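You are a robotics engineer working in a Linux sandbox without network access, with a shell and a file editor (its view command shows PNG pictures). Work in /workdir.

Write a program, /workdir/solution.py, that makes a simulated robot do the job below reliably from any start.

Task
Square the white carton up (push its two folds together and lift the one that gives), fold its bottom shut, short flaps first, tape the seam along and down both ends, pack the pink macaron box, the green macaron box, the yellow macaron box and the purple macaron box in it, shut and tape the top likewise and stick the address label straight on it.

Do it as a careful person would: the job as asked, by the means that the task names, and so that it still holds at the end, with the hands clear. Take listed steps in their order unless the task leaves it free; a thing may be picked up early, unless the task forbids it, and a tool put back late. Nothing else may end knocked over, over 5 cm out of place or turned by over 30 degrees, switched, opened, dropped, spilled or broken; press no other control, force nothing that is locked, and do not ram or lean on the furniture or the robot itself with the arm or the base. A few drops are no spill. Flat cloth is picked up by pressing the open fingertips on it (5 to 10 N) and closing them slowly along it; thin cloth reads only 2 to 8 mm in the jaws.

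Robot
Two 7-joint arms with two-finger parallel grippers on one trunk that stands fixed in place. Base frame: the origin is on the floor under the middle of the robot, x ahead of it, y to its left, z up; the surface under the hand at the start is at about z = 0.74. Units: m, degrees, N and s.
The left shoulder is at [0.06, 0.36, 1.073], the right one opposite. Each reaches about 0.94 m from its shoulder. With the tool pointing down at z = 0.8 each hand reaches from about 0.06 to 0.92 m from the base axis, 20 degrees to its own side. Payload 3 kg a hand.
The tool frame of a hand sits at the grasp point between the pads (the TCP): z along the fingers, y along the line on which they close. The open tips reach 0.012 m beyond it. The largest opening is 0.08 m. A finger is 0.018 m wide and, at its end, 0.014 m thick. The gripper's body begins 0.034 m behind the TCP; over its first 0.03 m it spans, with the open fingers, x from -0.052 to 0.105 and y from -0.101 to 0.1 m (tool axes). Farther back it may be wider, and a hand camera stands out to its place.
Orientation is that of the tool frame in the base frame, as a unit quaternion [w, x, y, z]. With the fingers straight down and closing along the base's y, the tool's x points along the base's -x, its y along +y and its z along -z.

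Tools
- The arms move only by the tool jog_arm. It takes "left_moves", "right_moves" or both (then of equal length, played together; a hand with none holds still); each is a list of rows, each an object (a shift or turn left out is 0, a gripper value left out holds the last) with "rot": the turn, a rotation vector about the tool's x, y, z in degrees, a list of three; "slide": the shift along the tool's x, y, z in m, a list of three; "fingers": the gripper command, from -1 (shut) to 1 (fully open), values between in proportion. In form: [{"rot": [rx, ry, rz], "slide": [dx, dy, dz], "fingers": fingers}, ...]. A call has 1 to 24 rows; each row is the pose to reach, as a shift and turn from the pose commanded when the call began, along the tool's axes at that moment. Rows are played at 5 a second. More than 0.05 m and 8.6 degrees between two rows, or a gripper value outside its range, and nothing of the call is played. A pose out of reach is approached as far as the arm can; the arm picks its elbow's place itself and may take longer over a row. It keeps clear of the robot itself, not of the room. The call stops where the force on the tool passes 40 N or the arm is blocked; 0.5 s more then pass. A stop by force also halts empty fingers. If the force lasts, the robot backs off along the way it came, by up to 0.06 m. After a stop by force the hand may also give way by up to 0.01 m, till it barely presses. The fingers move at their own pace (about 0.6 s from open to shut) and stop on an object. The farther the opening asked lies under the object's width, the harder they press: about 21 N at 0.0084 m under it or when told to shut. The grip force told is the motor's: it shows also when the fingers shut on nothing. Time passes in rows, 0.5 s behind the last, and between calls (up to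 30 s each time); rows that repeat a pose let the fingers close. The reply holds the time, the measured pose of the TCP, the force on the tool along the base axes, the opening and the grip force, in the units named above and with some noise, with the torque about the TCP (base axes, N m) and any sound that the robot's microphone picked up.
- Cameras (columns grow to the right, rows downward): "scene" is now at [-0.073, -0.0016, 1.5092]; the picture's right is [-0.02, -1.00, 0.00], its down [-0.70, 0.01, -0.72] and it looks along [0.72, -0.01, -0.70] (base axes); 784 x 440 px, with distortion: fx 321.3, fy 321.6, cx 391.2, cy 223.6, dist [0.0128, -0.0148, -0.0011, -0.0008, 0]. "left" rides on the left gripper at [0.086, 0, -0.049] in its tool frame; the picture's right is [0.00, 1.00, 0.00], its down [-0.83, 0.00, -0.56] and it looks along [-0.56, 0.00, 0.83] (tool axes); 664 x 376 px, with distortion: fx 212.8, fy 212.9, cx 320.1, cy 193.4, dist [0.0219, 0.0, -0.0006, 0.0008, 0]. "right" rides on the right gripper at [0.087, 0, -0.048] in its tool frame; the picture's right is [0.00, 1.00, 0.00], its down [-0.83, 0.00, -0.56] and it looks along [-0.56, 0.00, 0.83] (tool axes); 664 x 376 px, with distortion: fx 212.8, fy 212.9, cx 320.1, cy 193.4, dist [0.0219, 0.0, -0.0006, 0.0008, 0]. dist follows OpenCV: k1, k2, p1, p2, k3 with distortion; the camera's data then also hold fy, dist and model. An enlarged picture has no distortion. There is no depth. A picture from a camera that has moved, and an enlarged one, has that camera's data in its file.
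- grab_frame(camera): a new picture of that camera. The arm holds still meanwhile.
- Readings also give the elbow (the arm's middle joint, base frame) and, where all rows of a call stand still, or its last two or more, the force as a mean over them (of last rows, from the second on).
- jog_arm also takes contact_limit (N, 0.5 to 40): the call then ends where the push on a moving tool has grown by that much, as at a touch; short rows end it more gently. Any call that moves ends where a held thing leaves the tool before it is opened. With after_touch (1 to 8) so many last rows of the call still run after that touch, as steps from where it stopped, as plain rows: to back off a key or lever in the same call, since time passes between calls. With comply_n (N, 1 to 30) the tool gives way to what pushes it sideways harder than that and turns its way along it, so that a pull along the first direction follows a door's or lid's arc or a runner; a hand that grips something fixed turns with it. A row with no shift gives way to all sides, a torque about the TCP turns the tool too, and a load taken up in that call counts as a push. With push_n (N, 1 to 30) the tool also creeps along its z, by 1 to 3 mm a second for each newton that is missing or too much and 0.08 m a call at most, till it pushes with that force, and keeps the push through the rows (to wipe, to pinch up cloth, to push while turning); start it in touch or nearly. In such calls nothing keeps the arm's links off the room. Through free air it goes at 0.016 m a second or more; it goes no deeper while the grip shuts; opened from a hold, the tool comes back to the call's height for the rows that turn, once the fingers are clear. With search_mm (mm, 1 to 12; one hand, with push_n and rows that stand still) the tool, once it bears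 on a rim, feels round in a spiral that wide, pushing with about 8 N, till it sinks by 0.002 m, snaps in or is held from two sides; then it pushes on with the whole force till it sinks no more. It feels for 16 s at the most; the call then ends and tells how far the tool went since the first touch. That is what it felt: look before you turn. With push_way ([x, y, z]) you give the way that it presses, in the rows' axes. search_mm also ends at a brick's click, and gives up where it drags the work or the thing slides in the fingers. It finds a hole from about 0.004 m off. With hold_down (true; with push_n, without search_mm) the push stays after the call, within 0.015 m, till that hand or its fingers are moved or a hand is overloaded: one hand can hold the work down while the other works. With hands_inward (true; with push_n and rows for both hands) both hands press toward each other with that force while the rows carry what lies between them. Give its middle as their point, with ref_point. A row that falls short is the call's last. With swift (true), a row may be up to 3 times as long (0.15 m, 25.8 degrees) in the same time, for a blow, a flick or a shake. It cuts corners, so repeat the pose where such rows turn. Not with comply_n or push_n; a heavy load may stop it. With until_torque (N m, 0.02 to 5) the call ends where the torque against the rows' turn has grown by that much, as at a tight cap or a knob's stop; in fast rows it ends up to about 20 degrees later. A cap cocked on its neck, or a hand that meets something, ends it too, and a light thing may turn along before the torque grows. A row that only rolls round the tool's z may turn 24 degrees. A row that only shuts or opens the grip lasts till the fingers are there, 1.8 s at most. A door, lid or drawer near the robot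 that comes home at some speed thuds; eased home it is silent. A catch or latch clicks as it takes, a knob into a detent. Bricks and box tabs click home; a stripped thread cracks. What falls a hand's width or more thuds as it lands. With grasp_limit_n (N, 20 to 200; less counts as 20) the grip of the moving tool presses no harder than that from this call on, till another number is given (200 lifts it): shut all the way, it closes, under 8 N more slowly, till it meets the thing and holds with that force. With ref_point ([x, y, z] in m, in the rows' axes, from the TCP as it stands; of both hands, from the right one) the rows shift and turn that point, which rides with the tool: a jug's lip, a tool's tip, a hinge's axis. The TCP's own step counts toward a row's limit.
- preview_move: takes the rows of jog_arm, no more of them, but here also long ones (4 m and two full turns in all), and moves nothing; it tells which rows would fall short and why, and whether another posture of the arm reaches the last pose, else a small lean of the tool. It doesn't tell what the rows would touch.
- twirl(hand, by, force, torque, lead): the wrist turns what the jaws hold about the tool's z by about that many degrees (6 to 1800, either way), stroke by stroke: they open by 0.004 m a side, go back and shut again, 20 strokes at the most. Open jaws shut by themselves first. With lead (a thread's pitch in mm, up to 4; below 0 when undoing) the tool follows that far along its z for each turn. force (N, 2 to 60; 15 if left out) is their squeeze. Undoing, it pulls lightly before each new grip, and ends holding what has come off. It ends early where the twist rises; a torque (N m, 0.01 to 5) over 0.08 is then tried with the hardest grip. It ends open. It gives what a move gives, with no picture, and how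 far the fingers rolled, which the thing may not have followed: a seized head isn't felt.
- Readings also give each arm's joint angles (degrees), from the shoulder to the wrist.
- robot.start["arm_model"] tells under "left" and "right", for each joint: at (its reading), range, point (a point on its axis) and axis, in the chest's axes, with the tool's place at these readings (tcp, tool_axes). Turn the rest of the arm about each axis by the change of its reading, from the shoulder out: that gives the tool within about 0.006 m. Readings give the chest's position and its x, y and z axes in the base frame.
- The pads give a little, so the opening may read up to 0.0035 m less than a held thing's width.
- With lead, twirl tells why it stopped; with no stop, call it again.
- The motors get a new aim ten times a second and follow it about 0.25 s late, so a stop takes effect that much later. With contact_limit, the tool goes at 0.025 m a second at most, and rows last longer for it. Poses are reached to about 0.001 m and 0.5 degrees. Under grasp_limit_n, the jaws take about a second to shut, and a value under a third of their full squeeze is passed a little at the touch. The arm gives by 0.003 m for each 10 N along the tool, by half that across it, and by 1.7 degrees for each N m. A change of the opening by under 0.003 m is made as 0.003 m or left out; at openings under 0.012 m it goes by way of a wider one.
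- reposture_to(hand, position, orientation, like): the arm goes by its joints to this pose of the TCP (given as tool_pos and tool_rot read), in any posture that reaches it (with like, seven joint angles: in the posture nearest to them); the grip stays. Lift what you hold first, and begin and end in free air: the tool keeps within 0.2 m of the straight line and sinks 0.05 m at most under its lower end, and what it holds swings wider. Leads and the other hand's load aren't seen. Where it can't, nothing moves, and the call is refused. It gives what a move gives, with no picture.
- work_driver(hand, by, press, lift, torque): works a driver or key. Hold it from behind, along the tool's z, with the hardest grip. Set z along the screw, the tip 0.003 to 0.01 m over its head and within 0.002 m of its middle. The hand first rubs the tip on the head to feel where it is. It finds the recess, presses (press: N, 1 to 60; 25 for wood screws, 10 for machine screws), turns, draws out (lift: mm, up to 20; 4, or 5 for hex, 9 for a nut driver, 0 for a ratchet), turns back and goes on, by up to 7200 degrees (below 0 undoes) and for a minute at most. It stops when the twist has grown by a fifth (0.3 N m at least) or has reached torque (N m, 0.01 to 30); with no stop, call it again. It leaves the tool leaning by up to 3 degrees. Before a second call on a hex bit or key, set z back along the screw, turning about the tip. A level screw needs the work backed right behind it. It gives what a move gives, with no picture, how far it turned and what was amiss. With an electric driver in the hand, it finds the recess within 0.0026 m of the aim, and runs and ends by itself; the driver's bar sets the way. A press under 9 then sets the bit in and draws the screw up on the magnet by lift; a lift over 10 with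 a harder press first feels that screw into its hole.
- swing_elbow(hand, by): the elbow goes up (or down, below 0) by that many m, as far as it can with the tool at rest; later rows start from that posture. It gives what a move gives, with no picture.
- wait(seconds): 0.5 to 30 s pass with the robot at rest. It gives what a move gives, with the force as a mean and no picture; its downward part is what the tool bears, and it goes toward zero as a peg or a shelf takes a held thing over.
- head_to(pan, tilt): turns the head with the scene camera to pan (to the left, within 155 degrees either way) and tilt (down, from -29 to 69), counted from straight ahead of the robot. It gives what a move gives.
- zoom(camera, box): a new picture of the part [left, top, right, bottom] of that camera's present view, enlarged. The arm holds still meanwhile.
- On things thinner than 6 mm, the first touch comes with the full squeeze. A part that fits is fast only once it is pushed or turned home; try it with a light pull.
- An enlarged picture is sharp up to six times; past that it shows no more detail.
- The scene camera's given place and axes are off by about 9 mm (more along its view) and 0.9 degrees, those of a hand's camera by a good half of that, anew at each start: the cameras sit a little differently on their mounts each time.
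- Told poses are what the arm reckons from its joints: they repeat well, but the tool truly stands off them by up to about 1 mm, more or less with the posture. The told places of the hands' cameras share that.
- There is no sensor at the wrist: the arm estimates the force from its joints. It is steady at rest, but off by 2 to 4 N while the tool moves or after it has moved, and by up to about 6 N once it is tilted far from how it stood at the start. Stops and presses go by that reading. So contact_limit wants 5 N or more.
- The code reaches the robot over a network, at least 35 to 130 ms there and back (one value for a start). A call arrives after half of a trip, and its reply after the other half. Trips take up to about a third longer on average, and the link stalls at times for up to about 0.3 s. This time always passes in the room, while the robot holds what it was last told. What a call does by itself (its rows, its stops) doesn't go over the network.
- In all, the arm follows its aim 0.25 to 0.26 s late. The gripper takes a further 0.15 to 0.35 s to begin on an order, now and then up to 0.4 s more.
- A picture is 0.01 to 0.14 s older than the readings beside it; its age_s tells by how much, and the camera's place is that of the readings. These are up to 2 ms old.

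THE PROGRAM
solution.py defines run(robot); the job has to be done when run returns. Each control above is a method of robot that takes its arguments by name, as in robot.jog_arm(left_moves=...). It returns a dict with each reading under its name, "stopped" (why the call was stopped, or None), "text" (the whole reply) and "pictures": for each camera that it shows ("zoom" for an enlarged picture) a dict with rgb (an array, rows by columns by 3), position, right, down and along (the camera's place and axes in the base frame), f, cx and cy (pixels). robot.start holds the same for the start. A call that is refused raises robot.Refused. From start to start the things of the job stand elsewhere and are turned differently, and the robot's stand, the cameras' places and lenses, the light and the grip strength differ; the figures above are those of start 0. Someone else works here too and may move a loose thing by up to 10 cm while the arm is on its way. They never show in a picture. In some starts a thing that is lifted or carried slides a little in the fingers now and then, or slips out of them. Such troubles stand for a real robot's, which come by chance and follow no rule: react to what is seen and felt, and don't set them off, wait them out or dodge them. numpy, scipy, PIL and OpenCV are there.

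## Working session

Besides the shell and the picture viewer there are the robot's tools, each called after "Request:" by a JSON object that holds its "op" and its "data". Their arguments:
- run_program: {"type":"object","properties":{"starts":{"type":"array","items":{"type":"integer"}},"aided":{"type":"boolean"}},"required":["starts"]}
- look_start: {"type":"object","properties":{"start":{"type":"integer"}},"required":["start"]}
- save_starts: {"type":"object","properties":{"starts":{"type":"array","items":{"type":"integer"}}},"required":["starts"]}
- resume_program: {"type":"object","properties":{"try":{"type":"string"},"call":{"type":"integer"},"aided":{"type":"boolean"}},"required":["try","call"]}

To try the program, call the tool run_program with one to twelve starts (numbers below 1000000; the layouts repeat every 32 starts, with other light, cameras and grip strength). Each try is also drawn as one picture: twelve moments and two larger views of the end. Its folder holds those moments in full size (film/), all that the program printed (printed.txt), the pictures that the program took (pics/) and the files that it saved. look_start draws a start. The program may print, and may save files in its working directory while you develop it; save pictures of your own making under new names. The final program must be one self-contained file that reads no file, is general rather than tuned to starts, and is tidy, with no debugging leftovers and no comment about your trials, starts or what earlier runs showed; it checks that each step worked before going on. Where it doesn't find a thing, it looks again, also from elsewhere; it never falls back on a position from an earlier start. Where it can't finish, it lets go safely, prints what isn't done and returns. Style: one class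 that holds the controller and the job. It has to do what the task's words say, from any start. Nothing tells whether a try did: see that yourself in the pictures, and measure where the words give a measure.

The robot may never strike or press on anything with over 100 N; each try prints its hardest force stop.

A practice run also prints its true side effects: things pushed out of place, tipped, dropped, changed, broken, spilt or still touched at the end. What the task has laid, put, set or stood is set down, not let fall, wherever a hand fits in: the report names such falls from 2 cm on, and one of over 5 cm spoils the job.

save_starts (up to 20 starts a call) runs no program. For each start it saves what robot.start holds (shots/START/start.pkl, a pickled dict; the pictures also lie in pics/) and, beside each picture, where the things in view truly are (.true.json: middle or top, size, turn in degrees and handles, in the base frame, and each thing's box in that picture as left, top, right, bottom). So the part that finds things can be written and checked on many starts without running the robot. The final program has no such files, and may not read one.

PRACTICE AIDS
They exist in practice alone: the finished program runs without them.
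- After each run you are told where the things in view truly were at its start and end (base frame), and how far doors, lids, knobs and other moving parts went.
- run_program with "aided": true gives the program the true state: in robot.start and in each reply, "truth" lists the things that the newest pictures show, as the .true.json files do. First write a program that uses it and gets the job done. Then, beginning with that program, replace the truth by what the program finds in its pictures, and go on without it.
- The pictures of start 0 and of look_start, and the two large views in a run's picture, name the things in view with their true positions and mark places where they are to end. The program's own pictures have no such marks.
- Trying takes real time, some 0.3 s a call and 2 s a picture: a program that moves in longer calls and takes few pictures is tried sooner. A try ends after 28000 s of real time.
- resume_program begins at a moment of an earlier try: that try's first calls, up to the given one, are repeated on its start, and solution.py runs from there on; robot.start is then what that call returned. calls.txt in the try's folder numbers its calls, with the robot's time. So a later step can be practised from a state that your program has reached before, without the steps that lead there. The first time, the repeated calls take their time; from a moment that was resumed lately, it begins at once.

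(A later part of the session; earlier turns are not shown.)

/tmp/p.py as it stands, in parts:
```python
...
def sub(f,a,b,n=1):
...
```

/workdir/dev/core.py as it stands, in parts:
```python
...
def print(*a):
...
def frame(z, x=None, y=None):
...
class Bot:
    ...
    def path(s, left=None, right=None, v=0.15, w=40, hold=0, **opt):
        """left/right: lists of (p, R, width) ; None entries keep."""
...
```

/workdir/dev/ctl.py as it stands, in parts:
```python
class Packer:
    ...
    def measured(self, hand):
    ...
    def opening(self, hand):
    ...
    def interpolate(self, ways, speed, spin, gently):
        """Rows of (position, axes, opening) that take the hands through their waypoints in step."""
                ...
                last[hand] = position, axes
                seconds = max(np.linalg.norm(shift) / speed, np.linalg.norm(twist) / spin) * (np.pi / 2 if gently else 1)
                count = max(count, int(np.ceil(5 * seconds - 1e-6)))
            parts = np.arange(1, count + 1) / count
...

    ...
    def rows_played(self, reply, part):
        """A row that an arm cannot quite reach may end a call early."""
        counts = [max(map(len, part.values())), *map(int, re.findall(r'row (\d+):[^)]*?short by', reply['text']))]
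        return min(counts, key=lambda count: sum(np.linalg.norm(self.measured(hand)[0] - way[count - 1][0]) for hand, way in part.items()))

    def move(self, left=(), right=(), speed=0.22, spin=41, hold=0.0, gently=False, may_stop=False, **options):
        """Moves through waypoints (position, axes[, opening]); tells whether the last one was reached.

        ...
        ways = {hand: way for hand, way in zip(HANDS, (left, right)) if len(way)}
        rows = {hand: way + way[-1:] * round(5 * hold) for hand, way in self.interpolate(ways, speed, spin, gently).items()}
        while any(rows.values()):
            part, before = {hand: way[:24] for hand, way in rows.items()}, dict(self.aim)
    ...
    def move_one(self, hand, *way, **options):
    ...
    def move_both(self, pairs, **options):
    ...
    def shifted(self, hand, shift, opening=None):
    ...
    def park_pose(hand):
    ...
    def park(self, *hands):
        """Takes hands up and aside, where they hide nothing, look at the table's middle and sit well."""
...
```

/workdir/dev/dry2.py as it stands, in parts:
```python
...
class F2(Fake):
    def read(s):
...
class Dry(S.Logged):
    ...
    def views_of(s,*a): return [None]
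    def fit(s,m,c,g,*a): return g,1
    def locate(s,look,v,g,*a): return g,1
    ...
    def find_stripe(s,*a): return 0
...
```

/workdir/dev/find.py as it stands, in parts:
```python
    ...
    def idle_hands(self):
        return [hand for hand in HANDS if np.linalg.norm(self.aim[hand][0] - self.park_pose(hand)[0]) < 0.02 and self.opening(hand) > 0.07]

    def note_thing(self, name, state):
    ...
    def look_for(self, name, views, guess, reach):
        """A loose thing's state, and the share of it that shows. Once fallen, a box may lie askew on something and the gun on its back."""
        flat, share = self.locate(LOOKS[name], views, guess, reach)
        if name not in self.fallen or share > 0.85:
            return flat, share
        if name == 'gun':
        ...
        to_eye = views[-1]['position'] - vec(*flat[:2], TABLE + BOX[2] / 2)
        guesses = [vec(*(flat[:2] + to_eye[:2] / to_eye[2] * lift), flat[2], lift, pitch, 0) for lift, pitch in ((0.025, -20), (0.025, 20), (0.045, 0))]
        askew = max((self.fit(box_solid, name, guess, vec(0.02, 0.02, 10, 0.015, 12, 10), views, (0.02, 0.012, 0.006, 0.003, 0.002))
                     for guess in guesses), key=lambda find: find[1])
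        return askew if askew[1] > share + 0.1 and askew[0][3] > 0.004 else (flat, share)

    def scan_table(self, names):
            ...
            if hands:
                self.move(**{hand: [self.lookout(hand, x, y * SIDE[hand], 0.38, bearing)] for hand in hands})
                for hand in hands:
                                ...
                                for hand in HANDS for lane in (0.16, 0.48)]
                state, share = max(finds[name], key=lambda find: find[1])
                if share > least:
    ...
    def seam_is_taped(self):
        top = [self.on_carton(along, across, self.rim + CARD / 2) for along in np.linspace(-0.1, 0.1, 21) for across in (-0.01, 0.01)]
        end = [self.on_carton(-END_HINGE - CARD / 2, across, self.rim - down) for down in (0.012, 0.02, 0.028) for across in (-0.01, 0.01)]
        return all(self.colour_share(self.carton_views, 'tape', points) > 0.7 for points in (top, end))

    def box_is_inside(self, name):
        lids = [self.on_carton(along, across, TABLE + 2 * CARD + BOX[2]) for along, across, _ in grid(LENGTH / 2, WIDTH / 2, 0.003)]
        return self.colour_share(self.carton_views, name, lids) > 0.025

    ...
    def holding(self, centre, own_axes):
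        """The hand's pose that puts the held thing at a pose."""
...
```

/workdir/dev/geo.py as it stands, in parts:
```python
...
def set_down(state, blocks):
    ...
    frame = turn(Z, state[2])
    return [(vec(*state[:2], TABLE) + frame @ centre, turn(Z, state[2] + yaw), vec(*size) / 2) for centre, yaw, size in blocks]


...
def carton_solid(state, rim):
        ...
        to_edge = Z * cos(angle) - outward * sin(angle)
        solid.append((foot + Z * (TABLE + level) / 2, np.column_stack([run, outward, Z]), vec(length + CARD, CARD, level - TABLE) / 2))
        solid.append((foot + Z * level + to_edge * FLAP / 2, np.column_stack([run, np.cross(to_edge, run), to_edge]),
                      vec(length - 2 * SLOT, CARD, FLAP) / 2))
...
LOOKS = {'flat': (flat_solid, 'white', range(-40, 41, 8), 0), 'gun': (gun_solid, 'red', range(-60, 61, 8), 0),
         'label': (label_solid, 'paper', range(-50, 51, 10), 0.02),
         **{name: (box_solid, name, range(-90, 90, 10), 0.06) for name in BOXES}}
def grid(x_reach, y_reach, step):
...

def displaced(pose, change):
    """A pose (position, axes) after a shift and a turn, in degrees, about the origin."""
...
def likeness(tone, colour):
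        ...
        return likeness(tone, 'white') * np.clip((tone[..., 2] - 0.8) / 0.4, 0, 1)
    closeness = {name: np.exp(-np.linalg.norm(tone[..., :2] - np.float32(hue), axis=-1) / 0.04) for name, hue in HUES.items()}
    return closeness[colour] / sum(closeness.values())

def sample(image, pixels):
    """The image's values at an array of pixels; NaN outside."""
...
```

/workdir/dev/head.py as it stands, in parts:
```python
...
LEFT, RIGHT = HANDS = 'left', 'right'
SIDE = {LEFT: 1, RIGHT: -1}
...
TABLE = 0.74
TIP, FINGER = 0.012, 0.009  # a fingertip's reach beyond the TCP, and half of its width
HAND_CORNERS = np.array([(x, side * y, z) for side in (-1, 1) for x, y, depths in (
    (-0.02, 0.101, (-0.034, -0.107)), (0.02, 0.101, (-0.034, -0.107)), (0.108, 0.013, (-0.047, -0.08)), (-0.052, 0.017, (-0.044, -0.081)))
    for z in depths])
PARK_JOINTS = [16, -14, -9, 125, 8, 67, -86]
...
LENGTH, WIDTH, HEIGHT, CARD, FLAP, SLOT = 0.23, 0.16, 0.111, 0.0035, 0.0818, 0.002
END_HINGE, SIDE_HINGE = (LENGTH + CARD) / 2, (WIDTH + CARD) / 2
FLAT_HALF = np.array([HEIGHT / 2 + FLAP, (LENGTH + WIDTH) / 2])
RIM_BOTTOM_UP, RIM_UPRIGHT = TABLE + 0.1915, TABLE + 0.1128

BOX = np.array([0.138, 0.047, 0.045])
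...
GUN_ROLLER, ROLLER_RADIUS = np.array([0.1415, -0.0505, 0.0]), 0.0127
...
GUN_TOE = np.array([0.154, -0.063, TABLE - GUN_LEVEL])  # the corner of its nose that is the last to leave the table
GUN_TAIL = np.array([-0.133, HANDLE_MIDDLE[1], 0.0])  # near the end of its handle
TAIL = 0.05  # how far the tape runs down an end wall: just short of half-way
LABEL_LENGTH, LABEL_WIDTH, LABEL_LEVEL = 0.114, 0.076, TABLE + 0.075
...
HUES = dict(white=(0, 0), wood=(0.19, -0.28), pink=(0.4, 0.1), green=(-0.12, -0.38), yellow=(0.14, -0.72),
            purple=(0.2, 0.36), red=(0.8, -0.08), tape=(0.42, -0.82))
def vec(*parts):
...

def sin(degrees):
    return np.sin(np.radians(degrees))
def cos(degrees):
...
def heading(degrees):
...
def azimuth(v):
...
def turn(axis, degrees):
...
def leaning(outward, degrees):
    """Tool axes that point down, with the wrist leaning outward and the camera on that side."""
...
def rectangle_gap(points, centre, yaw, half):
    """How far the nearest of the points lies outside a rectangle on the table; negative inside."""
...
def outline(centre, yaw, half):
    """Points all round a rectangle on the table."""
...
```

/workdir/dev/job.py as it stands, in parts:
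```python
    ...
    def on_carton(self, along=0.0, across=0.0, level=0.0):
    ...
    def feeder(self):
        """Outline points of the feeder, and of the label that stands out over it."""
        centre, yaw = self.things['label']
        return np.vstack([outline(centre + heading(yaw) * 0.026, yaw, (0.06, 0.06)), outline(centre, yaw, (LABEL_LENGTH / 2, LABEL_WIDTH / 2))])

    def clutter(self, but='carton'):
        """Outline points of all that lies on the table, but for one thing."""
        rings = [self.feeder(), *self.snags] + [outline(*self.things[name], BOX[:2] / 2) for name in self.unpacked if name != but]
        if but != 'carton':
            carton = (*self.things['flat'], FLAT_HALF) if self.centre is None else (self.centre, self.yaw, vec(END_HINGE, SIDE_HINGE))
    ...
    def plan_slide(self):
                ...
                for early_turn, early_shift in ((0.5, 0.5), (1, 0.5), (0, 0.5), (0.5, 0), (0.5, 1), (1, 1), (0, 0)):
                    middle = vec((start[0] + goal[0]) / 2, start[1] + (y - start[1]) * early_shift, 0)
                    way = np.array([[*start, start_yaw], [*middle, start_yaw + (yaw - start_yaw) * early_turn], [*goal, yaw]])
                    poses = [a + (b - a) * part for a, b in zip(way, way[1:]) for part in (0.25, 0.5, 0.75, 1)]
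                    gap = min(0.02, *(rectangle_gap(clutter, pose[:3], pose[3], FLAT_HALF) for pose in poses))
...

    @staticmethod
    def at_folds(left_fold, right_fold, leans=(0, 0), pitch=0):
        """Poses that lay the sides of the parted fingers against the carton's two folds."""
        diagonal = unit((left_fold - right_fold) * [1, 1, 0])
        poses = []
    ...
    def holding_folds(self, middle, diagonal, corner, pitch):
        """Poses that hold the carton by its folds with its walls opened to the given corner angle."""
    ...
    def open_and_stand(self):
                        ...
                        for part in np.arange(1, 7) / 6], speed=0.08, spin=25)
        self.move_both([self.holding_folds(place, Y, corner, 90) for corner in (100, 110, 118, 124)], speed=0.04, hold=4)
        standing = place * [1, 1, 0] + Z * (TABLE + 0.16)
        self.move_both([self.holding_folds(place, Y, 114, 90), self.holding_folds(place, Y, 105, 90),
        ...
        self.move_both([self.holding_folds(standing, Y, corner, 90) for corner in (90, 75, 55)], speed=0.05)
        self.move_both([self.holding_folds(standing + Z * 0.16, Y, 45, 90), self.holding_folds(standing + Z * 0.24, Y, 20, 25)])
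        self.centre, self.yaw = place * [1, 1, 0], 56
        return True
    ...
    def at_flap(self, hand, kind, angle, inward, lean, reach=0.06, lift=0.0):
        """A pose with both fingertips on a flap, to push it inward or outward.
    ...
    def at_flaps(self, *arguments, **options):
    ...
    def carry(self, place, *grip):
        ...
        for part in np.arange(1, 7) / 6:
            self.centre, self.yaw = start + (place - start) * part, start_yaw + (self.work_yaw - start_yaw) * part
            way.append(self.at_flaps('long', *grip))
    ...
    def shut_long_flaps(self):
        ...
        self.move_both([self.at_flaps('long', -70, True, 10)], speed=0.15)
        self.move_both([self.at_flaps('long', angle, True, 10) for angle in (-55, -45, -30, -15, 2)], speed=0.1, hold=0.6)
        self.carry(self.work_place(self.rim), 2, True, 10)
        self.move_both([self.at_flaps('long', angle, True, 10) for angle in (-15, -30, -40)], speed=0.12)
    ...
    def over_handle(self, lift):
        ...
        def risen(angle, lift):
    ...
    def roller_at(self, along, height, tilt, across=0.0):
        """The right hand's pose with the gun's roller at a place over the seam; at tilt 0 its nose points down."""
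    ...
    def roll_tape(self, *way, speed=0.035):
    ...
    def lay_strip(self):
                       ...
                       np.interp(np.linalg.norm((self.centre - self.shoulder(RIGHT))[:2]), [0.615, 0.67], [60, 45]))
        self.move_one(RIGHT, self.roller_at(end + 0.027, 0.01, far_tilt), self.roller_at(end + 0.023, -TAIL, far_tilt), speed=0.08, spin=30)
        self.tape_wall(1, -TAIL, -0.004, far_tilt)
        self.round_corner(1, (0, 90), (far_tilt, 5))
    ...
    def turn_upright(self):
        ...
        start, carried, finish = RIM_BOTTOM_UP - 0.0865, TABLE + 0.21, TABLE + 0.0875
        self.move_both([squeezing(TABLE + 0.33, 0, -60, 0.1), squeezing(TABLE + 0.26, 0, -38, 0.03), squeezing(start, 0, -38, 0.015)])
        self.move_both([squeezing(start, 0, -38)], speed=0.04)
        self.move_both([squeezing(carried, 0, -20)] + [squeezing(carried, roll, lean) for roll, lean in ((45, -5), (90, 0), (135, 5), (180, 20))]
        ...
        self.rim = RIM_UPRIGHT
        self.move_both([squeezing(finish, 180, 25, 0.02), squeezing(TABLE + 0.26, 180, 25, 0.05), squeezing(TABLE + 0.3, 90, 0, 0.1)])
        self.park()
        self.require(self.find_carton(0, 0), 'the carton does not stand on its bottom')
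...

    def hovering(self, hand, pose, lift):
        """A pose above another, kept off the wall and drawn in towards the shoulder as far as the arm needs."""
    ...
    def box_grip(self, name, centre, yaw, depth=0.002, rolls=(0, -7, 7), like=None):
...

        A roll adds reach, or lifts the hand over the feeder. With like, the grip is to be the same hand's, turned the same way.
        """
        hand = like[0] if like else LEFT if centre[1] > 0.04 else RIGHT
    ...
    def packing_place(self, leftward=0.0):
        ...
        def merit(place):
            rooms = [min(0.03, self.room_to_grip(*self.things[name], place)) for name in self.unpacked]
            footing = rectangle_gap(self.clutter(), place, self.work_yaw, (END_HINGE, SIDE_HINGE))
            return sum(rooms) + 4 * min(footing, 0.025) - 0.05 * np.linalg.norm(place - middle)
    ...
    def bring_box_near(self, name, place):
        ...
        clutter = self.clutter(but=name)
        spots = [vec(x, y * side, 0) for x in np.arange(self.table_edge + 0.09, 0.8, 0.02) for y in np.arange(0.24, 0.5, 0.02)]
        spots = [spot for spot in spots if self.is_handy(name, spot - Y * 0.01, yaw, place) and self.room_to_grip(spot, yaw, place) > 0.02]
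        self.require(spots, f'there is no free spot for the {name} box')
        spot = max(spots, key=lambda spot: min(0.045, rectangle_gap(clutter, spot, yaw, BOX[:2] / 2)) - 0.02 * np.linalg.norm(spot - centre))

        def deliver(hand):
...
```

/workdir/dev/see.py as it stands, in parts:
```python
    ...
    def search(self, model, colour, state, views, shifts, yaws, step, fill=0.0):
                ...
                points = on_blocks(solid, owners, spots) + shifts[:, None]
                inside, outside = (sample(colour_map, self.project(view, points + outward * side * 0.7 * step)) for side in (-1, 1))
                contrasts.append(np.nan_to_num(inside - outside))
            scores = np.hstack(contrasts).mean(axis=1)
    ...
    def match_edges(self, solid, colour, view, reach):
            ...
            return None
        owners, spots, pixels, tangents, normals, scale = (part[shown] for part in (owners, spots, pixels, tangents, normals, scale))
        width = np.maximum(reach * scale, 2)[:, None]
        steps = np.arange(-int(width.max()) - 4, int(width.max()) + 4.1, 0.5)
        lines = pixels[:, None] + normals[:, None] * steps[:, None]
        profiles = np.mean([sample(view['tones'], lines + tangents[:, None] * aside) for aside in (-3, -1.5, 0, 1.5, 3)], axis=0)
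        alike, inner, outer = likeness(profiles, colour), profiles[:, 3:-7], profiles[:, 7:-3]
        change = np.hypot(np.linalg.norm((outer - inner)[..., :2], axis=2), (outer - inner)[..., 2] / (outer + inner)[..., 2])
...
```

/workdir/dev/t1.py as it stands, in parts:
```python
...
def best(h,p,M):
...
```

```bash
cd /workdir/dev; cat > /tmp/wrap1.py <<'E'
R = {
'head.py': {
(17,19): '''HAND_CORNERS = np.array([(x, side * y, z) for side in (-1, 1) for x, y, depths in (
    (-0.02, 0.101, (-0.034, -0.107)), (0.02, 0.101, (-0.034, -0.107)),
    (0.108, 0.013, (-0.047, -0.08)), (-0.052, 0.017, (-0.044, -0.081))) for z in depths])''',
21: '''TAPING_JOINTS = [-2, 16, 3, 114, 110, 88, 59]  # from here the right arm's joints have range for the whole seam''',
},
'geo.py': {
8: '''    return [(vec(*state[:2], TABLE) + frame @ centre, turn(Z, state[2] + yaw), vec(*size) / 2)
            for centre, yaw, size in blocks]''',
30: '''        solid.append((foot + Z * (TABLE + level) / 2, np.column_stack([run, outward, Z]),
                      vec(length + CARD, CARD, level - TABLE) / 2))''',
59: '''# For each loose thing: its solid, its colour, the yaws it may have, and how wide a gap its print leaves in the colour.''',
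66: '''    xs, ys = (np.arange(-reach, reach + 1e-6, step) for reach in (x_reach, y_reach))
    return np.array([(x, y, 0) for x in xs for y in ys])''',
116: '''    balanced = hue - np.median(hue[wood], axis=0) + np.float32(HUES['wood'])
    return np.dstack([balanced, brightness / np.median(brightness[wood])])''',
123: '''    closeness = {name: np.exp(-np.linalg.norm(tone[..., :2] - np.float32(hue), axis=-1) / 0.04)
                 for name, hue in HUES.items()}''',
},
'ctl.py': {
(61,62): '''                seconds = max(np.linalg.norm(shift) / speed, np.linalg.norm(twist) / spin)
                count = max(count, int(np.ceil(5 * seconds * (np.pi / 2 if gently else 1) - 1e-6)))''',
79: '''        """Keeps the aim true where the arm stayed behind by more than it gives; tells whether it came near enough."""''',
(86,88): '''        """A row that an arm cannot quite reach may end a call early."""
        def distance(count):
            return sum(np.linalg.norm(self.measured(hand)[0] - way[count - 1][0]) for hand, way in part.items())

        short_rows = map(int, re.findall(r'row (\\d+):[^)]*?short by', reply['text']))
        return min([max(map(len, part.values())), *short_rows], key=distance)''',
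96: '''        rows = {hand: way + way[-1:] * round(5 * hold)
                for hand, way in self.interpolate(ways, speed, spin, gently).items()}''',
},
'see.py': {
(33,34): '''        shift, twist = self.corrections[view['camera']].reshape(2, 3)
        axes = np.column_stack([view['right'], view['down'], view['along']])
        return view['position'] + axes @ shift, axes @ Rotation.from_rotvec(np.radians(twist)).as_matrix()''',
59: '''                inside, outside = (sample(colour_map, self.project(view, points + outward * side * 0.7 * step))
                                   for side in (-1, 1))''',
81: '''        owners, spots, pixels, tangents, normals, scale = (
            part[shown] for part in (owners, spots, pixels, tangents, normals, scale))''',
85: '''        profiles = np.mean([sample(view['tones'], lines + tangents[:, None] * aside)
                            for aside in (-3, -1.5, 0, 1.5, 3)], axis=0)''',
87: '''        jump = outer - inner
        change = np.hypot(np.linalg.norm(jump[..., :2], axis=2), jump[..., 2] / (outer + inner)[..., 2])''',
115: '''            solved = least_squares(residuals, (state - guess) / spread, method='lm', ftol=1e-4, xtol=1e-4)
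            state = guess + spread * solved.x''',
117: '''            close = np.abs(np.concatenate([self.misfits(solid, match) for match in matches])) < 0.0015
            share = np.mean(weights * close)''',
},
'find.py': {
6: '''        near_yaws = state[2] + np.arange(-9, 10, 3)
        state = self.search(model, colour, state, views, grid(0.02, 0.02, 0.004), near_yaws, 0.005, fill)''',
20: '''        return [hand for hand in HANDS
                if np.linalg.norm(self.aim[hand][0] - self.park_pose(hand)[0]) < 0.02 and self.opening(hand) > 0.07]''',
29: '''        """A loose thing's state, and the share of it that shows.

        Once fallen, a box may lie askew on something, and the gun on its back.
        """''',
(38,40): '''        guesses = [vec(*(flat[:2] + to_eye[:2] / to_eye[2] * lift), flat[2], lift, pitch, 0)
                   for lift, pitch in ((0.025, -20), (0.025, 20), (0.045, 0))]
        spread, reaches = vec(0.02, 0.02, 10, 0.015, 12, 10), (0.02, 0.012, 0.006, 0.003, 0.002)
        askew = surest(self.fit(box_solid, name, guess, spread, views, reaches) for guess in guesses)''',
44: '''        """Searches the whole table for things, from the head and with the parked hands, from place after place."""''',
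(96,97): '''        for ahead, aside, bearing, height in ((0.055, 0.2, 40, 0.33), (-0.13, 0.15, 160, 0.33), (-0.03, 0.13, 110, 0.15)):
            self.look_out(HANDS, centre + X * ahead, aside, bearing, height)''',
101: '''        guess, reaches = vec(*centre[:2], yaw, *np.zeros(18)), (0.025, 0.015, 0.008, 0.004, 0.002, 0.002)
        state, share = self.fit(model, 'white', guess, spread, views, reaches)''',
124: '''        bare = self.colour_at(view, 'wood', points).mean(axis=1) > 0.75
        self.table_back = depths[bare].max(initial=self.table_edge + 0.4)''',
(139,141): '''        guess, spread = vec(*self.centre[:2], self.yaw, 0, *flaps), (3, 10, 10, 10, 10)
        state, share = surest(self.locate(look, self.carton_views, guess, (reach, reach), spread)
                              for reach in (0.02, 0.12))''',
(150,151): '''                self.look_out(hands, self.centre + X * ahead, 0.26, bearing)''',
(163,164): '''        top = [self.on_carton(along, across, self.rim + CARD / 2)
               for along in np.linspace(-0.1, 0.1, 21) for across in (-0.01, 0.01)]
        end = [self.on_carton(-END_HINGE - CARD / 2, across, self.rim - down)
               for down in (0.012, 0.02, 0.028) for across in (-0.01, 0.01)]''',
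168: '''        lids = [self.on_carton(along, across, TABLE + 2 * CARD + BOX[2])
                for along, across, _ in grid(LENGTH / 2, WIDTH / 2, 0.003)]''',
172: '''        """The yaw, against the carton's, of a label near a place, judged by its red stripe; None if none shows."""''',
183: '''        """Shuts the fingers on a box or the gun's handle, at a grasp (point, axes) in the thing's own frame."""''',
197: '''        """The held thing's shift and turn in the tool frame, as the hand's camera shows them, and how much shows."""''',
(205,206): '''        spread, reaches = vec(1e-5, 0.002, 0.01, 1, 10, 1), (0.012, 0.008, 0.005, 0.003, 0.002, 0.001)
        return surest(self.fit(block, LOOKS[held['name']][1], vec(0, 0, 0, 0, pitch, 0), spread, views, reaches)
                      for pitch in (0, -16, 16))''',
214: '''        """Follows the held thing if it has slid or swung between the pads; tells whether it sits nearly as it did."""''',
},
'job.py': {
18: '''        return np.vstack([outline(centre + heading(yaw) * 0.026, yaw, (0.06, 0.06)),
                          outline(centre, yaw, (LABEL_LENGTH / 2, LABEL_WIDTH / 2))])''',
22: '''        rings = [self.feeder(), *self.snags]
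        rings += [outline(*self.things[name], BOX[:2] / 2) for name in self.unpacked if name != but]''',
(24,25): '''            lying = self.centre is None
            place, half = (self.things['flat'], FLAT_HALF) if lying else ((self.centre, self.yaw), STANDING_HALF)
            rings += [outline(*place, half * scale) for scale in (1, 0.75, 0.5)]''',
42: '''                    middle_yaw = start_yaw + (yaw - start_yaw) * early_turn
                    way = np.array([[*start, start_yaw], [*middle, middle_yaw], [*goal, yaw]])''',
91: '''        half = diagonal * span / 2
        return self.at_folds(middle + half, middle - half, (max(lean, steepest - 42), lean), pitch)''',
100: '''            return self.at_folds(*(middle + diagonal * side * (half + gap) + Z * lift for side in (1, -1)))''',
(114,115): '''        self.move_both([self.holding_folds(between(raised, place, part), heading(yaw * (1 - part) + 90), 90, 90 * part)
                        for part in np.arange(1, 7) / 6], speed=0.08, spin=25)''',
116: '''        self.move_both([self.holding_folds(place, Y, corner, 90) for corner in (100, 110, 118, 124)],
                       speed=0.04, hold=4)''',
121: '''        self.move_both([self.holding_folds(standing + Z * 0.16, Y, 45, 90),
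                        self.holding_folds(standing + Z * 0.24, Y, 20, 25)])''',
135: '''        """Where both arms reach all of the carton, with room behind it for the gun and beside it for the gun's hand."""''',
137: '''        place = vec(x, np.interp(x, [0.5, 0.57, 0.59, 0.63], [0.04, 0, 0, -0.04]), 0)
        position, axes, _ = self.over_handle(0)''',
(211,213): '''        def above(hand, bearing):
            outward = heading(bearing) * SIDE[hand]
            return self.hovering(hand, (self.on_carton(level=self.rim + 0.135) + outward * 0.16, leaning(outward, 0), 0.07))

        bearings = np.linspace(90, self.yaw + 90, 4)[1:]
        self.move_both([[above(hand, bearing) for hand in HANDS] for bearing in bearings])''',
223: '''            leans = np.clip(angle / 2 + 15, 5, 23), np.clip(angle / 4, -6, 23)
            reach = np.interp(angle, [60, 110], [0.055, 0.048])''',
236: '''            reach = np.interp(angle, [0, 50, 90], [0.075, 0.048, 0.042])
            return self.at_flap(hand, 'long', angle, True, 10 + 0.28 * max(angle, 0), reach)''',
246: '''        self.move_both([self.at_flaps('long', angle, True, 10) for angle in (-55, -45, -30, -15, 2)],
                       speed=0.1, hold=0.6)''',
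279: '''        """Where the hand takes the gun, in the gun's own frame: on its handle by the roll, where it pries least."""''',
300: '''        """Takes an overturned gun lightly by its tail, so that it swivels in the grip, and turns it end over end."""''',
(315,320): '''        def swung(part):
            return self.hovering(RIGHT, (between(hanging[0], standing[0], part),
                                         leaning(heading(between(first, last, part)), 0), None))

        home, lever = self.gun_home[0] * [1, 1, 0], GUN_TOE[0] - GUN_TAIL[0]
        first, last = map(self.camera_bearing, (self.things['gun'][1] + 180, azimuth(self.gun_home[1][:, 0])))
        hanging, standing = self.hovering(RIGHT, self.shifted(RIGHT, 0), lever + 0.07), risen(90, 0.07)
        self.move_one(RIGHT, hanging, speed=0.08, gently=True)
        self.move_one(RIGHT, *map(swung, (0.3, 0.6, 0.9)), standing, speed=0.1, spin=30)''',
325: '''        halfway = leaning(heading((last - 90) / 2), 0)
        self.move_one(RIGHT, self.shifted(RIGHT, Z * 0.25), (self.park_pose(RIGHT)[0], halfway))''',
358: '''        roller = self.on_carton(along, self.lane + across, self.rim + CARD / 2 + height)
        return self.holding(roller - gun_axes @ GUN_ROLLER, gun_axes)''',
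381: '''        """Steps the roller on from a free place till it presses or begins to pry the grip; tells where, if it does."""''',
(432,434): '''        end, radius = END_HINGE + CARD / 2, ROLLER_RADIUS + 0.007
        self.roll_tape(*[(side * (end + radius * cos(angle)), radius * sin(angle) - 0.002 * cos(angle), tilt)
                         for angle, tilt in zip(np.linspace(*angles, 5), np.linspace(*tilts, 5))])''',
439: '''        The gun points as straight at the walls as there is room for: a side load on its nose pries the grip open.''',
444: '''        self.move_one(RIGHT, self.roller_at(end + 0.027, 0.01, far_tilt), self.roller_at(end + 0.023, -TAIL, far_tilt),
                      speed=0.08, spin=30)''',
471: '''        in_reach = np.interp(self.centre[0], [0.585, 0.635], [END_HINGE, 0.03])
        self.move_one(RIGHT, self.roller_at(in_reach, 0.07, 10, -0.15), speed=0.125, spin=38, gently=True)''',
522: '''        self.move_both([squeezing(TABLE + 0.33, 0, -60, 0.1), squeezing(TABLE + 0.26, 0, -38, 0.03),
                        squeezing(start, 0, -38, 0.015)])''',
(524,525): '''        rolling = [squeezing(carried, roll, lean) for roll, lean in ((0, -20), (45, -5), (90, 0), (135, 5), (180, 20))]
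        self.move_both([*rolling, squeezing(finish + 0.015, 180, 25)], speed=0.1)''',
528: '''        self.move_both([squeezing(finish, 180, 25, 0.02), squeezing(TABLE + 0.26, 180, 25, 0.05),
                        squeezing(TABLE + 0.3, 90, 0, 0.1)])''',
590: '''        A roll adds reach, or lifts the hand over the feeder.
        With like, the grip is to be the same hand's, turned the same way.''',
594: '''        by_feeder = rectangle_gap(self.feeder(), centre, yaw, (0.06, 0.1)) < 0.01
        clutter, grips = self.clutter(but=name), []''',
603: '''                cost = 1000 * hindrance + 10 * too_low + 0.2 * abs(roll) + 0.01 * abs(bearing - 110) - opening
                grips.append((cost, pose, hindrance))''',
(694,695): '''        spots = [vec(x, y * side, 0)
                 for x in np.arange(self.table_edge + 0.09, 0.8, 0.02) for y in np.arange(0.24, 0.5, 0.02)]
        spots = [spot for spot in spots
                 if self.is_handy(name, spot - Y * 0.01, yaw, place) and self.room_to_grip(spot, yaw, place) > 0.02]''',
697: '''        spot = max(spots, key=lambda spot: min(0.045, rectangle_gap(clutter, spot, yaw, BOX[:2] / 2))
                   - 0.02 * np.linalg.norm(spot - centre))''',
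733: '''            middle = low_edge + rolled @ (outward * BOX[1] + Z * BOX[2]) / 2
            return self.holding(middle, rolled @ turn(Z, self.yaw + 90 * SIDE[hand]))''',
807: '''        tips = self.on_carton(along, across, self.rim + CARD / 2 + FINGER * sin(35) + lift)
        return tips - axes[:, 2] * TIP, axes, 0.0''',
815: '''        views = self.views_of(shown, (0.1, 0.1), ['scene', RIGHT], shown[2] + 0.03)
        twist = self.find_stripe(views, shown - Z * 0.004, 30)''',
820: '''            hinge = far_end + 2 * third * (Z * sin(rise) - self.along * cos(rise)) + Z * lift
            return self.pinching(hinge, forward, slope)''',
849: '''                aside = self.park_pose(hand)[0] + X * 0.05 + Z * 0.04, self.aim[hand][1]
                self.move_one(hand, aside, speed=0.1, may_stop=True)''',
}}
for f, reps in R.items():
    L = open(f).read().split('\n')
    for k in sorted(reps, key=lambda k: -(k[0] if isinstance(k, tuple) else k)):
        a, b = k if isinstance(k, tuple) else (k, k)
        if b > a: print(f, k, '|', L[a-1].strip()[:50], '...', L[b-1].strip()[-50:])
        L[a-1:b] = reps[k].split('\n')
    open(f, 'w').write('\n'.join(L))
import sys; sys.path.insert(0,'/tmp')
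from p import sub
sub('head.py', "RIM_BOTTOM_UP, RIM", "STANDING_HALF = np.array([END_HINGE, SIDE_HINGE])\nRIM_BOTTOM_UP, RIM")
sub('head.py', "def sin(degrees):", "def between(first, last, part):\n    return first + (last - first) * part\n\n\ndef sin(degrees):")
sub('geo.py', "def displaced(", 'def surest(finds):\n    """Of several finds (state, share), the one that the pictures bear out best."""\n    return max(finds, key=lambda find: find[1])\n\n\ndef displaced(')
sub('find.py', """    @staticmethod
    def lookout(hand, x, y, height, bearing):
        return vec(x, y, TABLE + height), leaning(heading(bearing * SIDE[hand]), 0), 0.08
""", """    def look_out(self, hands, middle, aside, bearing, height=0.38):
        \"\"\"Takes hands to either side of a place, with their cameras at a bearing from them.\"\"\"
        self.move(**{hand: [(middle + Y * aside * SIDE[hand] + Z * (TABLE + height),
                             leaning(heading(bearing * SIDE[hand]), 0), 0.08)] for hand in hands})
""")
sub('find.py', "self.move(**{hand: [self.lookout(hand, x, y * SIDE[hand], 0.38, bearing)] for hand in hands})", "self.look_out(hands, X * x, y, bearing)")
sub('find.py', "max(finds[name], key=lambda find: find[1])", "surest(finds[name])")
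sub('job.py', "place, self.work_yaw, (END_HINGE, SIDE_HINGE))", "place, self.work_yaw, STANDING_HALF)")
sub('job.py', "[a + (b - a) * part for a, b", "[between(a, b, part) for a, b")
sub('job.py', "start + (place - start) * part, start_yaw + (self.work_yaw - start_yaw) * part", "between(start, place, part), between(start_yaw, self.work_yaw, part)")
sub('job.py', "start_yaw + (yaw - start_yaw) * early_turn", "between(start_yaw, yaw, early_turn)")
sub('job.py', "start[1] + (y - start[1]) * early_shift", "between(start[1], y, early_shift)")
sub('job.py', "def hovering(self, hand, pose, lift):", "def hovering(self, hand, pose, lift=0.0):")
sub('job.py', "self.hovering(hand, (self.on_carton(level=self.rim + 0.135) + outward * 0.16, leaning(outward, 0), 0.07))", "self.hovering(hand, (middle + outward * 0.16, leaning(outward, 0), 0.07))")
sub('job.py', "        bearings = np.linspace(90, self.yaw + 90, 4)[1:]", "        middle, bearings = self.on_carton(level=self.rim + 0.135), np.linspace(90, self.yaw + 90, 4)[1:]")
E
mkdir -p /tmp/pre && cp head.py geo.py ctl.py see.py find.py job.py /tmp/pre/; python3 /tmp/wrap1.py; for f in head.py geo.py ctl.py see.py find.py job.py; do awk -v f=$f 'length>120{print f":"NR": "$0}' $f; done; grep -n lookout *.py | grep -v "^e[0-9]" | head; cat dryall.sh; cat t42.py; sed -n 1,200p dry2.py | head -80
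```

```text
head.py (17, 19) | HAND_CORNERS = np.array([(x, side * y, z) for side ... for z in depths])
ctl.py (86, 88) | """A row that an arm cannot quite reach may end a  ... way[count - 1][0]) for hand, way in part.items()))
ctl.py (61, 62) | seconds = max(np.linalg.norm(shift) / speed, np.li ... unt = max(count, int(np.ceil(5 * seconds - 1e-6)))
see.py (33, 34) | correction, axes = self.corrections[view['camera'] ... rom_rotvec(np.radians(correction[3:])).as_matrix()
find.py (205, 206) | return max((self.fit(block, LOOKS[held['name']][1] ...  pitch in (0, -16, 16)), key=lambda find: find[1])
find.py (163, 164) | top = [self.on_carton(along, across, self.rim + CA ...  (0.012, 0.02, 0.028) for across in (-0.01, 0.01)]
find.py (150, 151) | x, y, _ = self.centre ...  * SIDE[hand], 0.38, bearing)] for hand in hands})
find.py (139, 141) | finds = [self.locate(look, self.carton_views, vec( ... tate, share = max(finds, key=lambda find: find[1])
find.py (96, 97) | for ahead, aside, height, bearing in ((0.055, 0.2, ...  SIDE[hand], height, bearing)] for hand in HANDS})
find.py (38, 40) | guesses = [vec(*(flat[:2] + to_eye[:2] / to_eye[2] ... for guess in guesses), key=lambda find: find[1])
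job.py (694, 695) | spots = [vec(x, y * side, 0) for x in np.arange(se ... e) and self.room_to_grip(spot, yaw, place) > 0.02]
job.py (524, 525) | self.move_both([squeezing(carried, 0, -20)] + [squ ... + [squeezing(finish + 0.015, 180, 25)], speed=0.1)
job.py (432, 434) | radius = ROLLER_RADIUS + 0.007 ... np.linspace(*angles, 5), np.linspace(*tilts, 5))])
job.py (315, 320) | home, lever = self.gun_home[0] * [1, 1, 0], GUN_TO ... in (0.3, 0.6, 0.9)), standing, speed=0.1, spin=30)
job.py (211, 213) | middle = self.on_carton(level=self.rim + 0.135) ... bearing in np.linspace(90, self.yaw + 90, 4)[1:]])
job.py (114, 115) | self.move_both([self.holding_folds(raised + (place ... part in np.arange(1, 7) / 6], speed=0.08, spin=25)
job.py (24, 25) | carton = (*self.things['flat'], FLAT_HALF) if self ... ], carton[2] * scale) for scale in (1, 0.75, 0.5)]
find.py:103:         for ahead, aside, bearing, height in ((0.055, 0.2, 40, 0.33), (-0.13, 0.15, 160, 0.33), (-0.03, 0.13, 110, 0.15)):
dry2.py:43:            s.move(**{hand: [s.lookout(hand, x, y * S.SIDE[hand], 0.38, bearing)] for hand in (L,R)}); s.park()
#!/bin/bash
cd /workdir/dev; echo $@ | tr ' ' '\n' | xargs -P2 -I{} sh -c 'python3 dry2.py {} > /tmp/dry{}.txt 2>&1'; for n in $@; do echo == $n; grep -v repost /tmp/dry$n.txt | grep -v "^The carton\|^sim time\|^packing"| uniq | cut -c1-200|head -6; done
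exec(open('off.py').read())
ims=[];labs=[]
def run(r,pats,guess,reach=(.12,.12)):
    V=[v for p in pats for v in views(r,p)]
    P=packer(); P.corrections=V[0]['corrections']; P.fallen={'gun':(0,np.eye(3))}
    t=time.time(); a,b=(P.locate((m,'red',range(-180,180,10),0),V,vec(*guess,0),reach) for m in (gun_solid,overturned_gun_solid))
    T=V[-1]['truth'].get('red tape gun')
    print(r,pats,'up',np.round(a[0],3).tolist(),'%.2f'%a[1],'over',np.round(b[0],3).tolist(),'%.2f'%b[1],T and (T['centre'],T['yaw'],T.get('tilt')),'%.1fs'%(time.time()-t))
    ims.append(overlay(P,V[-1],overturned_gun_solid(b[0]),'red')); labs.append(r+str(pats))
run('046_start44',['259*'],(.57,-.26)); run('046_start44',['253*'],(.57,-.26)); run('046_start44',['261*','264*'],(.68,-.16),(.25,.17)); run('046_start44',['267*','270*'],(.68,-.16),(.25,.17))
run('046_start44',['129*'],(.6,-.25))
for r in ('040_start33','040_start36','040_start38','040_start47'):
    fs=sorted(glob.glob(f'/workdir/runs/{r}/views/*'))[-12:]; print([os.path.basename(f) for f in fs])
    n=[int(os.path.basename(f)[:3]) for f in fs if 'right' in f]
    for k in n[-3:-1]: run(r,['%d*'%(k-3),'%d*'%k],(.68,-.16),(.25,.17))
vw.montage(ims[:12],4,400,labs)
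"""offline kinematic dry run of the whole job: python3 dry2.py layout [-v]"""
import sys,tempfile
NO=int(sys.argv[1]); exec(open('/workdir/dev/dry.py').read().split("if __name__")[0])
import importlib.util
sp=importlib.util.spec_from_file_location('sol','/workdir/solution.py'); S=importlib.util.module_from_spec(sp); sp.loader.exec_module(S)
os.chdir(tempfile.mkdtemp('_start%d'%NO))
T={}
for c in ('scene','left','right'): T.update({x['name']:x for x in json.load(open(f'/workdir/shots/{NO}/pics/000_{c}.true.json'))['things']})
T.setdefault('red tape gun',{'name':'red tape gun','centre':[.67,-.325,.77],'yaw':2}); T.setdefault('purple macaron box',{'centre':[.85,-.03,.76],'yaw':-86})
st=pickle.load(open(f'/workdir/shots/{NO}/start.pkl','rb'))
class F2(Fake):
    def read(s):
        r=Fake.read(s); r['text']='heard: rip snap'; r['chest position']=[0,0,1.073]
        for h in (L,R):
            if s.g[h]<.001: r[h+'_opening']=.022 if W[1] in '26' else .046
        return r
W=['','']
class Dry(S.Logged):
    def call(s,control,**k):
        s.n+=1; W[0]=s.where(); W[1]=s.stage; s.robot.n=s.n-1
        import io,contextlib; b=io.StringIO()
        with contextlib.redirect_stdout(b): rep=S.Packer.call(s,control,**k)
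        if b.getvalue(): builtins.print(s.stage,W[0],b.getvalue().strip())
        return rep
    def picture(s,*a): pass
    def views_of(s,*a): return [None]
    def fit(s,m,c,g,*a): return g,1
    def locate(s,look,v,g,*a): return g,1
    def note_thing(s,*a): pass
    def sight(s,n,*a): return n!='label'
    def seen_in_fingers(s): return np.zeros(6),1
    def colour_share(s,*a): return 1
    def find_stripe(s,*a): return 0
    def measure_table(s): pass
    def measure_depth(s): pass
    def draw_box(s,n,h): d=s.plan_draw(n,h); super().draw_box(n,h); s.things[n]=s.things[n][0]+d,s.things[n][1]; builtins.print('drawn',n,d)
    def note_mount(s,*a): pass
    def survey(s):
        s.table_edge=S.EDGES[NO]; s.table_back=S.BACKS[NO]+.08*(NO==10); s.table_side=S.SIDES[NO]; s.robot.wall=S.SIDES[NO]-.012
        if not s.things: s.things={n:s.true_thing(n) for n in [*S.NAMES,'flat']}
        s.park(); S.Packer.calibrate(s)
        for x, y, bearing in ((0.55, 0.38, 160), (0.68, 0.3, 100), (0.62, 0.4, 60)):
            s.move(**{hand: [s.lookout(hand, x, y * S.SIDE[hand], 0.38, bearing)] for hand in (L,R)}); s.park()
    def feel_for_carton(s,place,way,force):
        p=S.vec(*place); s.roll_tape(p); p[:2]+=.012*S.vec(*way); s.roll_tape(p); return p
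    def has_moved(s,*a): return False
    def find_carton(s,*a): return True
    def box_is_inside(s,*a): return True
    def find_thing(s,n,*a):
        if n=='flat' and a: s.things[n]=s.true_thing(n)
    def packing_place(s,**k):
        p=super().packing_place(**k); builtins.print('packing place',p,[float(round(s.room_to_grip(*s.things[n],p),3)) for n in s.unpacked],round(S.rectangle_gap(s.clutter(),p,8,(.117,.082)),3)); return p
    def bring_box_near(s,n,p): super().bring_box_near(n,p); builtins.print('relocated',n,s.things[n])
    def tape_seam(s): builtins.print('taping at',s.centre); super().tape_seam()
    def plan_slide(s):
        w=super().plan_slide(); cl=s.clutter()
        (lambda *a:0)('slide',s.things['flat'],'->',w[-1],'gap %.3f room %.3f'%(min(S.rectangle_gap(cl,*p,(.1373,.195)) for p in w),S.rectangle_gap(cl,*w[-1],(.045,.195)))); return w
f=F2({h:np.array(st[h+'_joint angles'],float) for h in (L,R)}); f.start['truth']=list(T.values())
Dry(f).run(); builtins.print('sim time',round(f.t))
```

```bash
cd /workdir/dev; python3 - <<'E'
import sys; sys.path.insert(0,'/tmp')
from p import sub
sub('find.py',"for ahead, aside, bearing, height in ((0.055, 0.2, 40, 0.33), (-0.13, 0.15, 160, 0.33), (-0.03, 0.13, 110, 0.15)):\n            self.look_out(HANDS, centre + X * ahead, aside, bearing, height)","for ahead, *stance in ((0.055, 0.2, 40, 0.33), (-0.13, 0.15, 160, 0.33), (-0.03, 0.13, 110, 0.15)):\n            self.look_out(HANDS, centre + X * ahead, *stance)")
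sub('dry2.py',"s.move(**{hand: [s.lookout(hand, x, y * S.SIDE[hand], 0.38, bearing)] for hand in (L,R)}); s.park()","s.move(**{hand: [(S.vec(x, y * S.SIDE[hand], 1.12),S.leaning(S.heading(bearing*S.SIDE[hand]),0),.08)] for hand in (L,R)}); s.park()")
sub('dry2.py',"        import io,contextlib;","        if os.environ.get('TRACE'): open(os.environ['TRACE'],'a').write(control+json.dumps(json.loads(json.dumps(k),parse_float=lambda x:round(float(x),5)+0.0))+'\\n')\n        import io,contextlib;")
E
cat off.py | head -30; rm -f /tmp/tr_*; ./mk.py Logged; for n in 5 13; do TRACE=/tmp/tr_new$n LINK=.03 python3 dry2.py $n | tail -1 & done; wait; cp /workdir/solution.py /tmp/sol_new.py
(cd /tmp/pre; cat head.py geo.py ctl.py see.py find.py job.py /workdir/dev/dbg.py; printf '\nRESUME={}\nLAST=7\nCLASS=Logged\n') > /workdir/solution.py; cp /workdir/solution.py /tmp/sol_old.py; for n in 5 13; do TRACE=/tmp/tr_old$n LINK=.03 python3 dry2.py $n | tail -1 & done; wait; for n in 5 13; do wc -l /tmp/tr_*$n; diff /tmp/tr_old$n /tmp/tr_new$n | wc -l; done; ./mk.py Logged
```

```text
"""offline perception harness"""
import sys,glob,time,pickle,os,vw
exec(''.join(open('/workdir/dev/'+f).read() for f in ('head.py','geo.py','ctl.py','see.py','find.py','job.py')))
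np.set_printoptions(precision=2,suppress=True,linewidth=200)
NAMES = dict({b: b + ' macaron box' for b in BOXES}, gun='red tape gun', label='address label')
def packer():
    P=Packer.__new__(Packer); P.corrections={c:np.zeros(6) for c in CAMERAS}; P.things={}; return P
def views(run,pat='*'):
    out=[]
    for f in sorted(glob.glob(f'/workdir/runs/{run}/views/{pat}.pkl')):
        v=vw.load(f); v['tones']=tones(v['rgb']); out.append(v)
    return out
def true_state(v,name):
    T=v['truth']
    if name=='flat':
        a=heading(T['white carton inside']['yaw']); c=vec(*T['white carton']['centre'])+a*.08 if 'white carton' in v['fresh'] else vec(*T['white carton inside']['top'])+np.cross(Z,a)*.05+a*.08
        yaw=T['white carton inside']['yaw']
        if 'white carton back wall' in v['fresh']: d=vec(*v['fresh']['white carton back wall']['axis']); yaw=azimuth(d)+90
        return vec(c[0],c[1],wrap(yaw+90,180))
    t=T[NAMES[name]]; return vec(*t['centre'][:2],wrap(t['yaw']+90,180) if name=='label' else t['yaw'])
def overlay(P,v,solid,colour,reach=.003,k=2):
    im=cv2.resize(v['rgb'],None,fx=k,fy=k,interpolation=cv2.INTER_CUBIC); m=P.match_edges(solid,colour,v,reach)
    if m:
        px=P.project(v,on_blocks(solid,m['owners'],m['spots'])); r=P.misfits(solid,m)
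        for p,w,e in zip(px,m['weights'],r): cv2.circle(im,tuple(int(x) for x in (p+.5)*k),2,(0,255,0) if w>.5 and abs(e)<.001 else (255,0,255) if w>.5 else (0,0,255),-1)
    return im
RUNS=('025_start0','025_start2','025_start7','025_start10','025_start12','025_start13','026_start1','026_start4')
def cal(r):
    P=packer(); P.corrections=pickle.load(open('/tmp/cal_%s.pkl'%r.split('_')[1],'rb')); return P
ALL=sorted(set(x.split('/')[-2] for x in glob.glob('/workdir/runs/02[5-9]_start*/views')+glob.glob('/workdir/runs/0[3-9]*_start*/views')))
sim time 574
sim time 586
sim time 574
sim time 586
   273 /tmp/tr_new5
   273 /tmp/tr_old5
   546 total
0
   279 /tmp/tr_new13
   279 /tmp/tr_old13
   558 total
0
```

```bash
cd /workdir/dev; cat > teq.py <<'E'
import importlib.util,glob,vw,numpy as np,sys
def load(p):
    sp=importlib.util.spec_from_file_location('s',p); S=importlib.util.module_from_spec(sp); sp.loader.exec_module(S); return S
out=[]
for p in sys.argv[1:]:
    S=load(p); res=[]
    fs=sorted(glob.glob('/workdir/runs/047_start214/views/*.pkl')); V=[vw.load(f) for f in fs]
    for v in V: v['tones']=S.tones(v['rgb'])
    P=S.Packer.__new__(S.Packer); P.fallen={'yellow':(0,np.eye(3)),'gun':(0,np.eye(3))}; seen=set()
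    for i,v in enumerate(V):
        P.corrections=v['corrections']; P.things=v['things']; P.centre,P.yaw,P.rim=v['guess']; tag=v['tag']
        if (tag,v['camera']) in seen: continue
        seen.add((tag,v['camera']))
        if tag.startswith('sight') and tag.split()[1] in P.things: n=tag.split()[1]; res.append(P.look_for(n,[v],P.things[n][0],(.05,.05)))
        elif tag.startswith('carton') and v['camera']=='scene':
            P.views_of=lambda *a: V[i:i+3]; a,b=map(int,tag.split()[1:]); res.append((P.sight_carton(S.vec(a,a,b,b)),P.seam_is_taped()+2*P.box_is_inside('pink')))
        elif tag.startswith('held') and v['held']:
            P.held=v['held']; P.measured=lambda h: v['hands'][h][:2]; P.picture=lambda h: v; res.append(P.seen_in_fingers())
    out.append(res)
print(len(out[0]),max(np.abs(np.append(*a)-np.append(*b)).max() for a,b in zip(*out) if a[0] is not None))
E
python3 teq.py /tmp/sol_old.py /tmp/sol_new.py; cat > lint.py <<'E'
import ast,builtins,symtable,re
src=open('/workdir/solution.py').read(); top=symtable.symtable(src,'s','exec'); G={s.get_name() for s in top.get_symbols() if s.is_assigned() or s.is_imported() or s.is_namespace()}
used=set()
def walk(t):
    for s in t.get_symbols():
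        if s.is_referenced() and s.is_global():
            used.add(s.get_name())
            if s.get_name() not in G and not hasattr(builtins,s.get_name()): print('undefined',s.get_name(),t.get_name())
        if t.get_type()=='function' and s.is_local() and not s.is_referenced() and s.get_name()!='_' and not s.get_name().startswith('.') and not any(s.get_name() in c.get_frees() for c in t.get_children() if c.get_type()=='function'): print('unused local',s.get_name(),t.get_name())
    for c in t.get_children(): walk(c)
walk(top); print('unused globals',G-used-{'run'})
T=ast.parse(src); C=[n for n in T.body if isinstance(n,ast.ClassDef)][0]; M={f.name for f in C.body if isinstance(f,ast.FunctionDef)}
A={n.attr for n in ast.walk(C) if isinstance(n,ast.Attribute) and isinstance(n.value,ast.Name) and n.value.id=='self'}
St={n.attr for n in ast.walk(C) if isinstance(n,ast.Attribute) and isinstance(n.ctx,ast.Store)}
print('unused methods',M-A-{'__init__','run'},'unknown attrs',A-M-St,'long lines',[i+1 for i,l in enumerate(src.split('\n')) if len(l)>120],'lines',src.count('\n'))
E
./mk.py final; python3 lint.py
```

```text
22 0.0
unused local frame set_down
unused local slope flat_solid
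unused local crease flat_solid
unused local rim carton_solid
unused local along carton_solid
unused local across carton_solid
unused local ys grid
unused local owner contour
unused local axes contour
unused local corners contour
unused local self interpolate
unused local hold move
unused local before move
unused local lines match_edges
unused local colour fit
unused local match fit
unused local solid fit
unused local solid residuals
unused local self views_of
unused local top views_of
unused local ring views_of
unused local middle look_out
unused local aside look_out
unused local bearing look_out
unused local height look_out
unused local self idle_hands
unused local to_eye look_for
unused local x measure_table
unused local x measure_depth
unused local self colour_share
unused local colour colour_share
unused local points colour_share
unused local place clutter
unused local centre fingertips
unused local yaw fingertips
unused local lift fingertips
unused local self at_flaps
unused local arguments at_flaps
unused local options at_flaps
unused local above carry_from_within
unused local bearing carry_from_within
unused local lift pushing
unused local reach pushing
unused local side round_corner
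unused local end round_corner
unused local radius round_corner
unused local carried turn_upright
unused local place bring_box_near
unused local side bring_box_near
unused local pose make_handy
unused globals set()
unused methods set() unknown attrs set() long lines [] lines 1720
```

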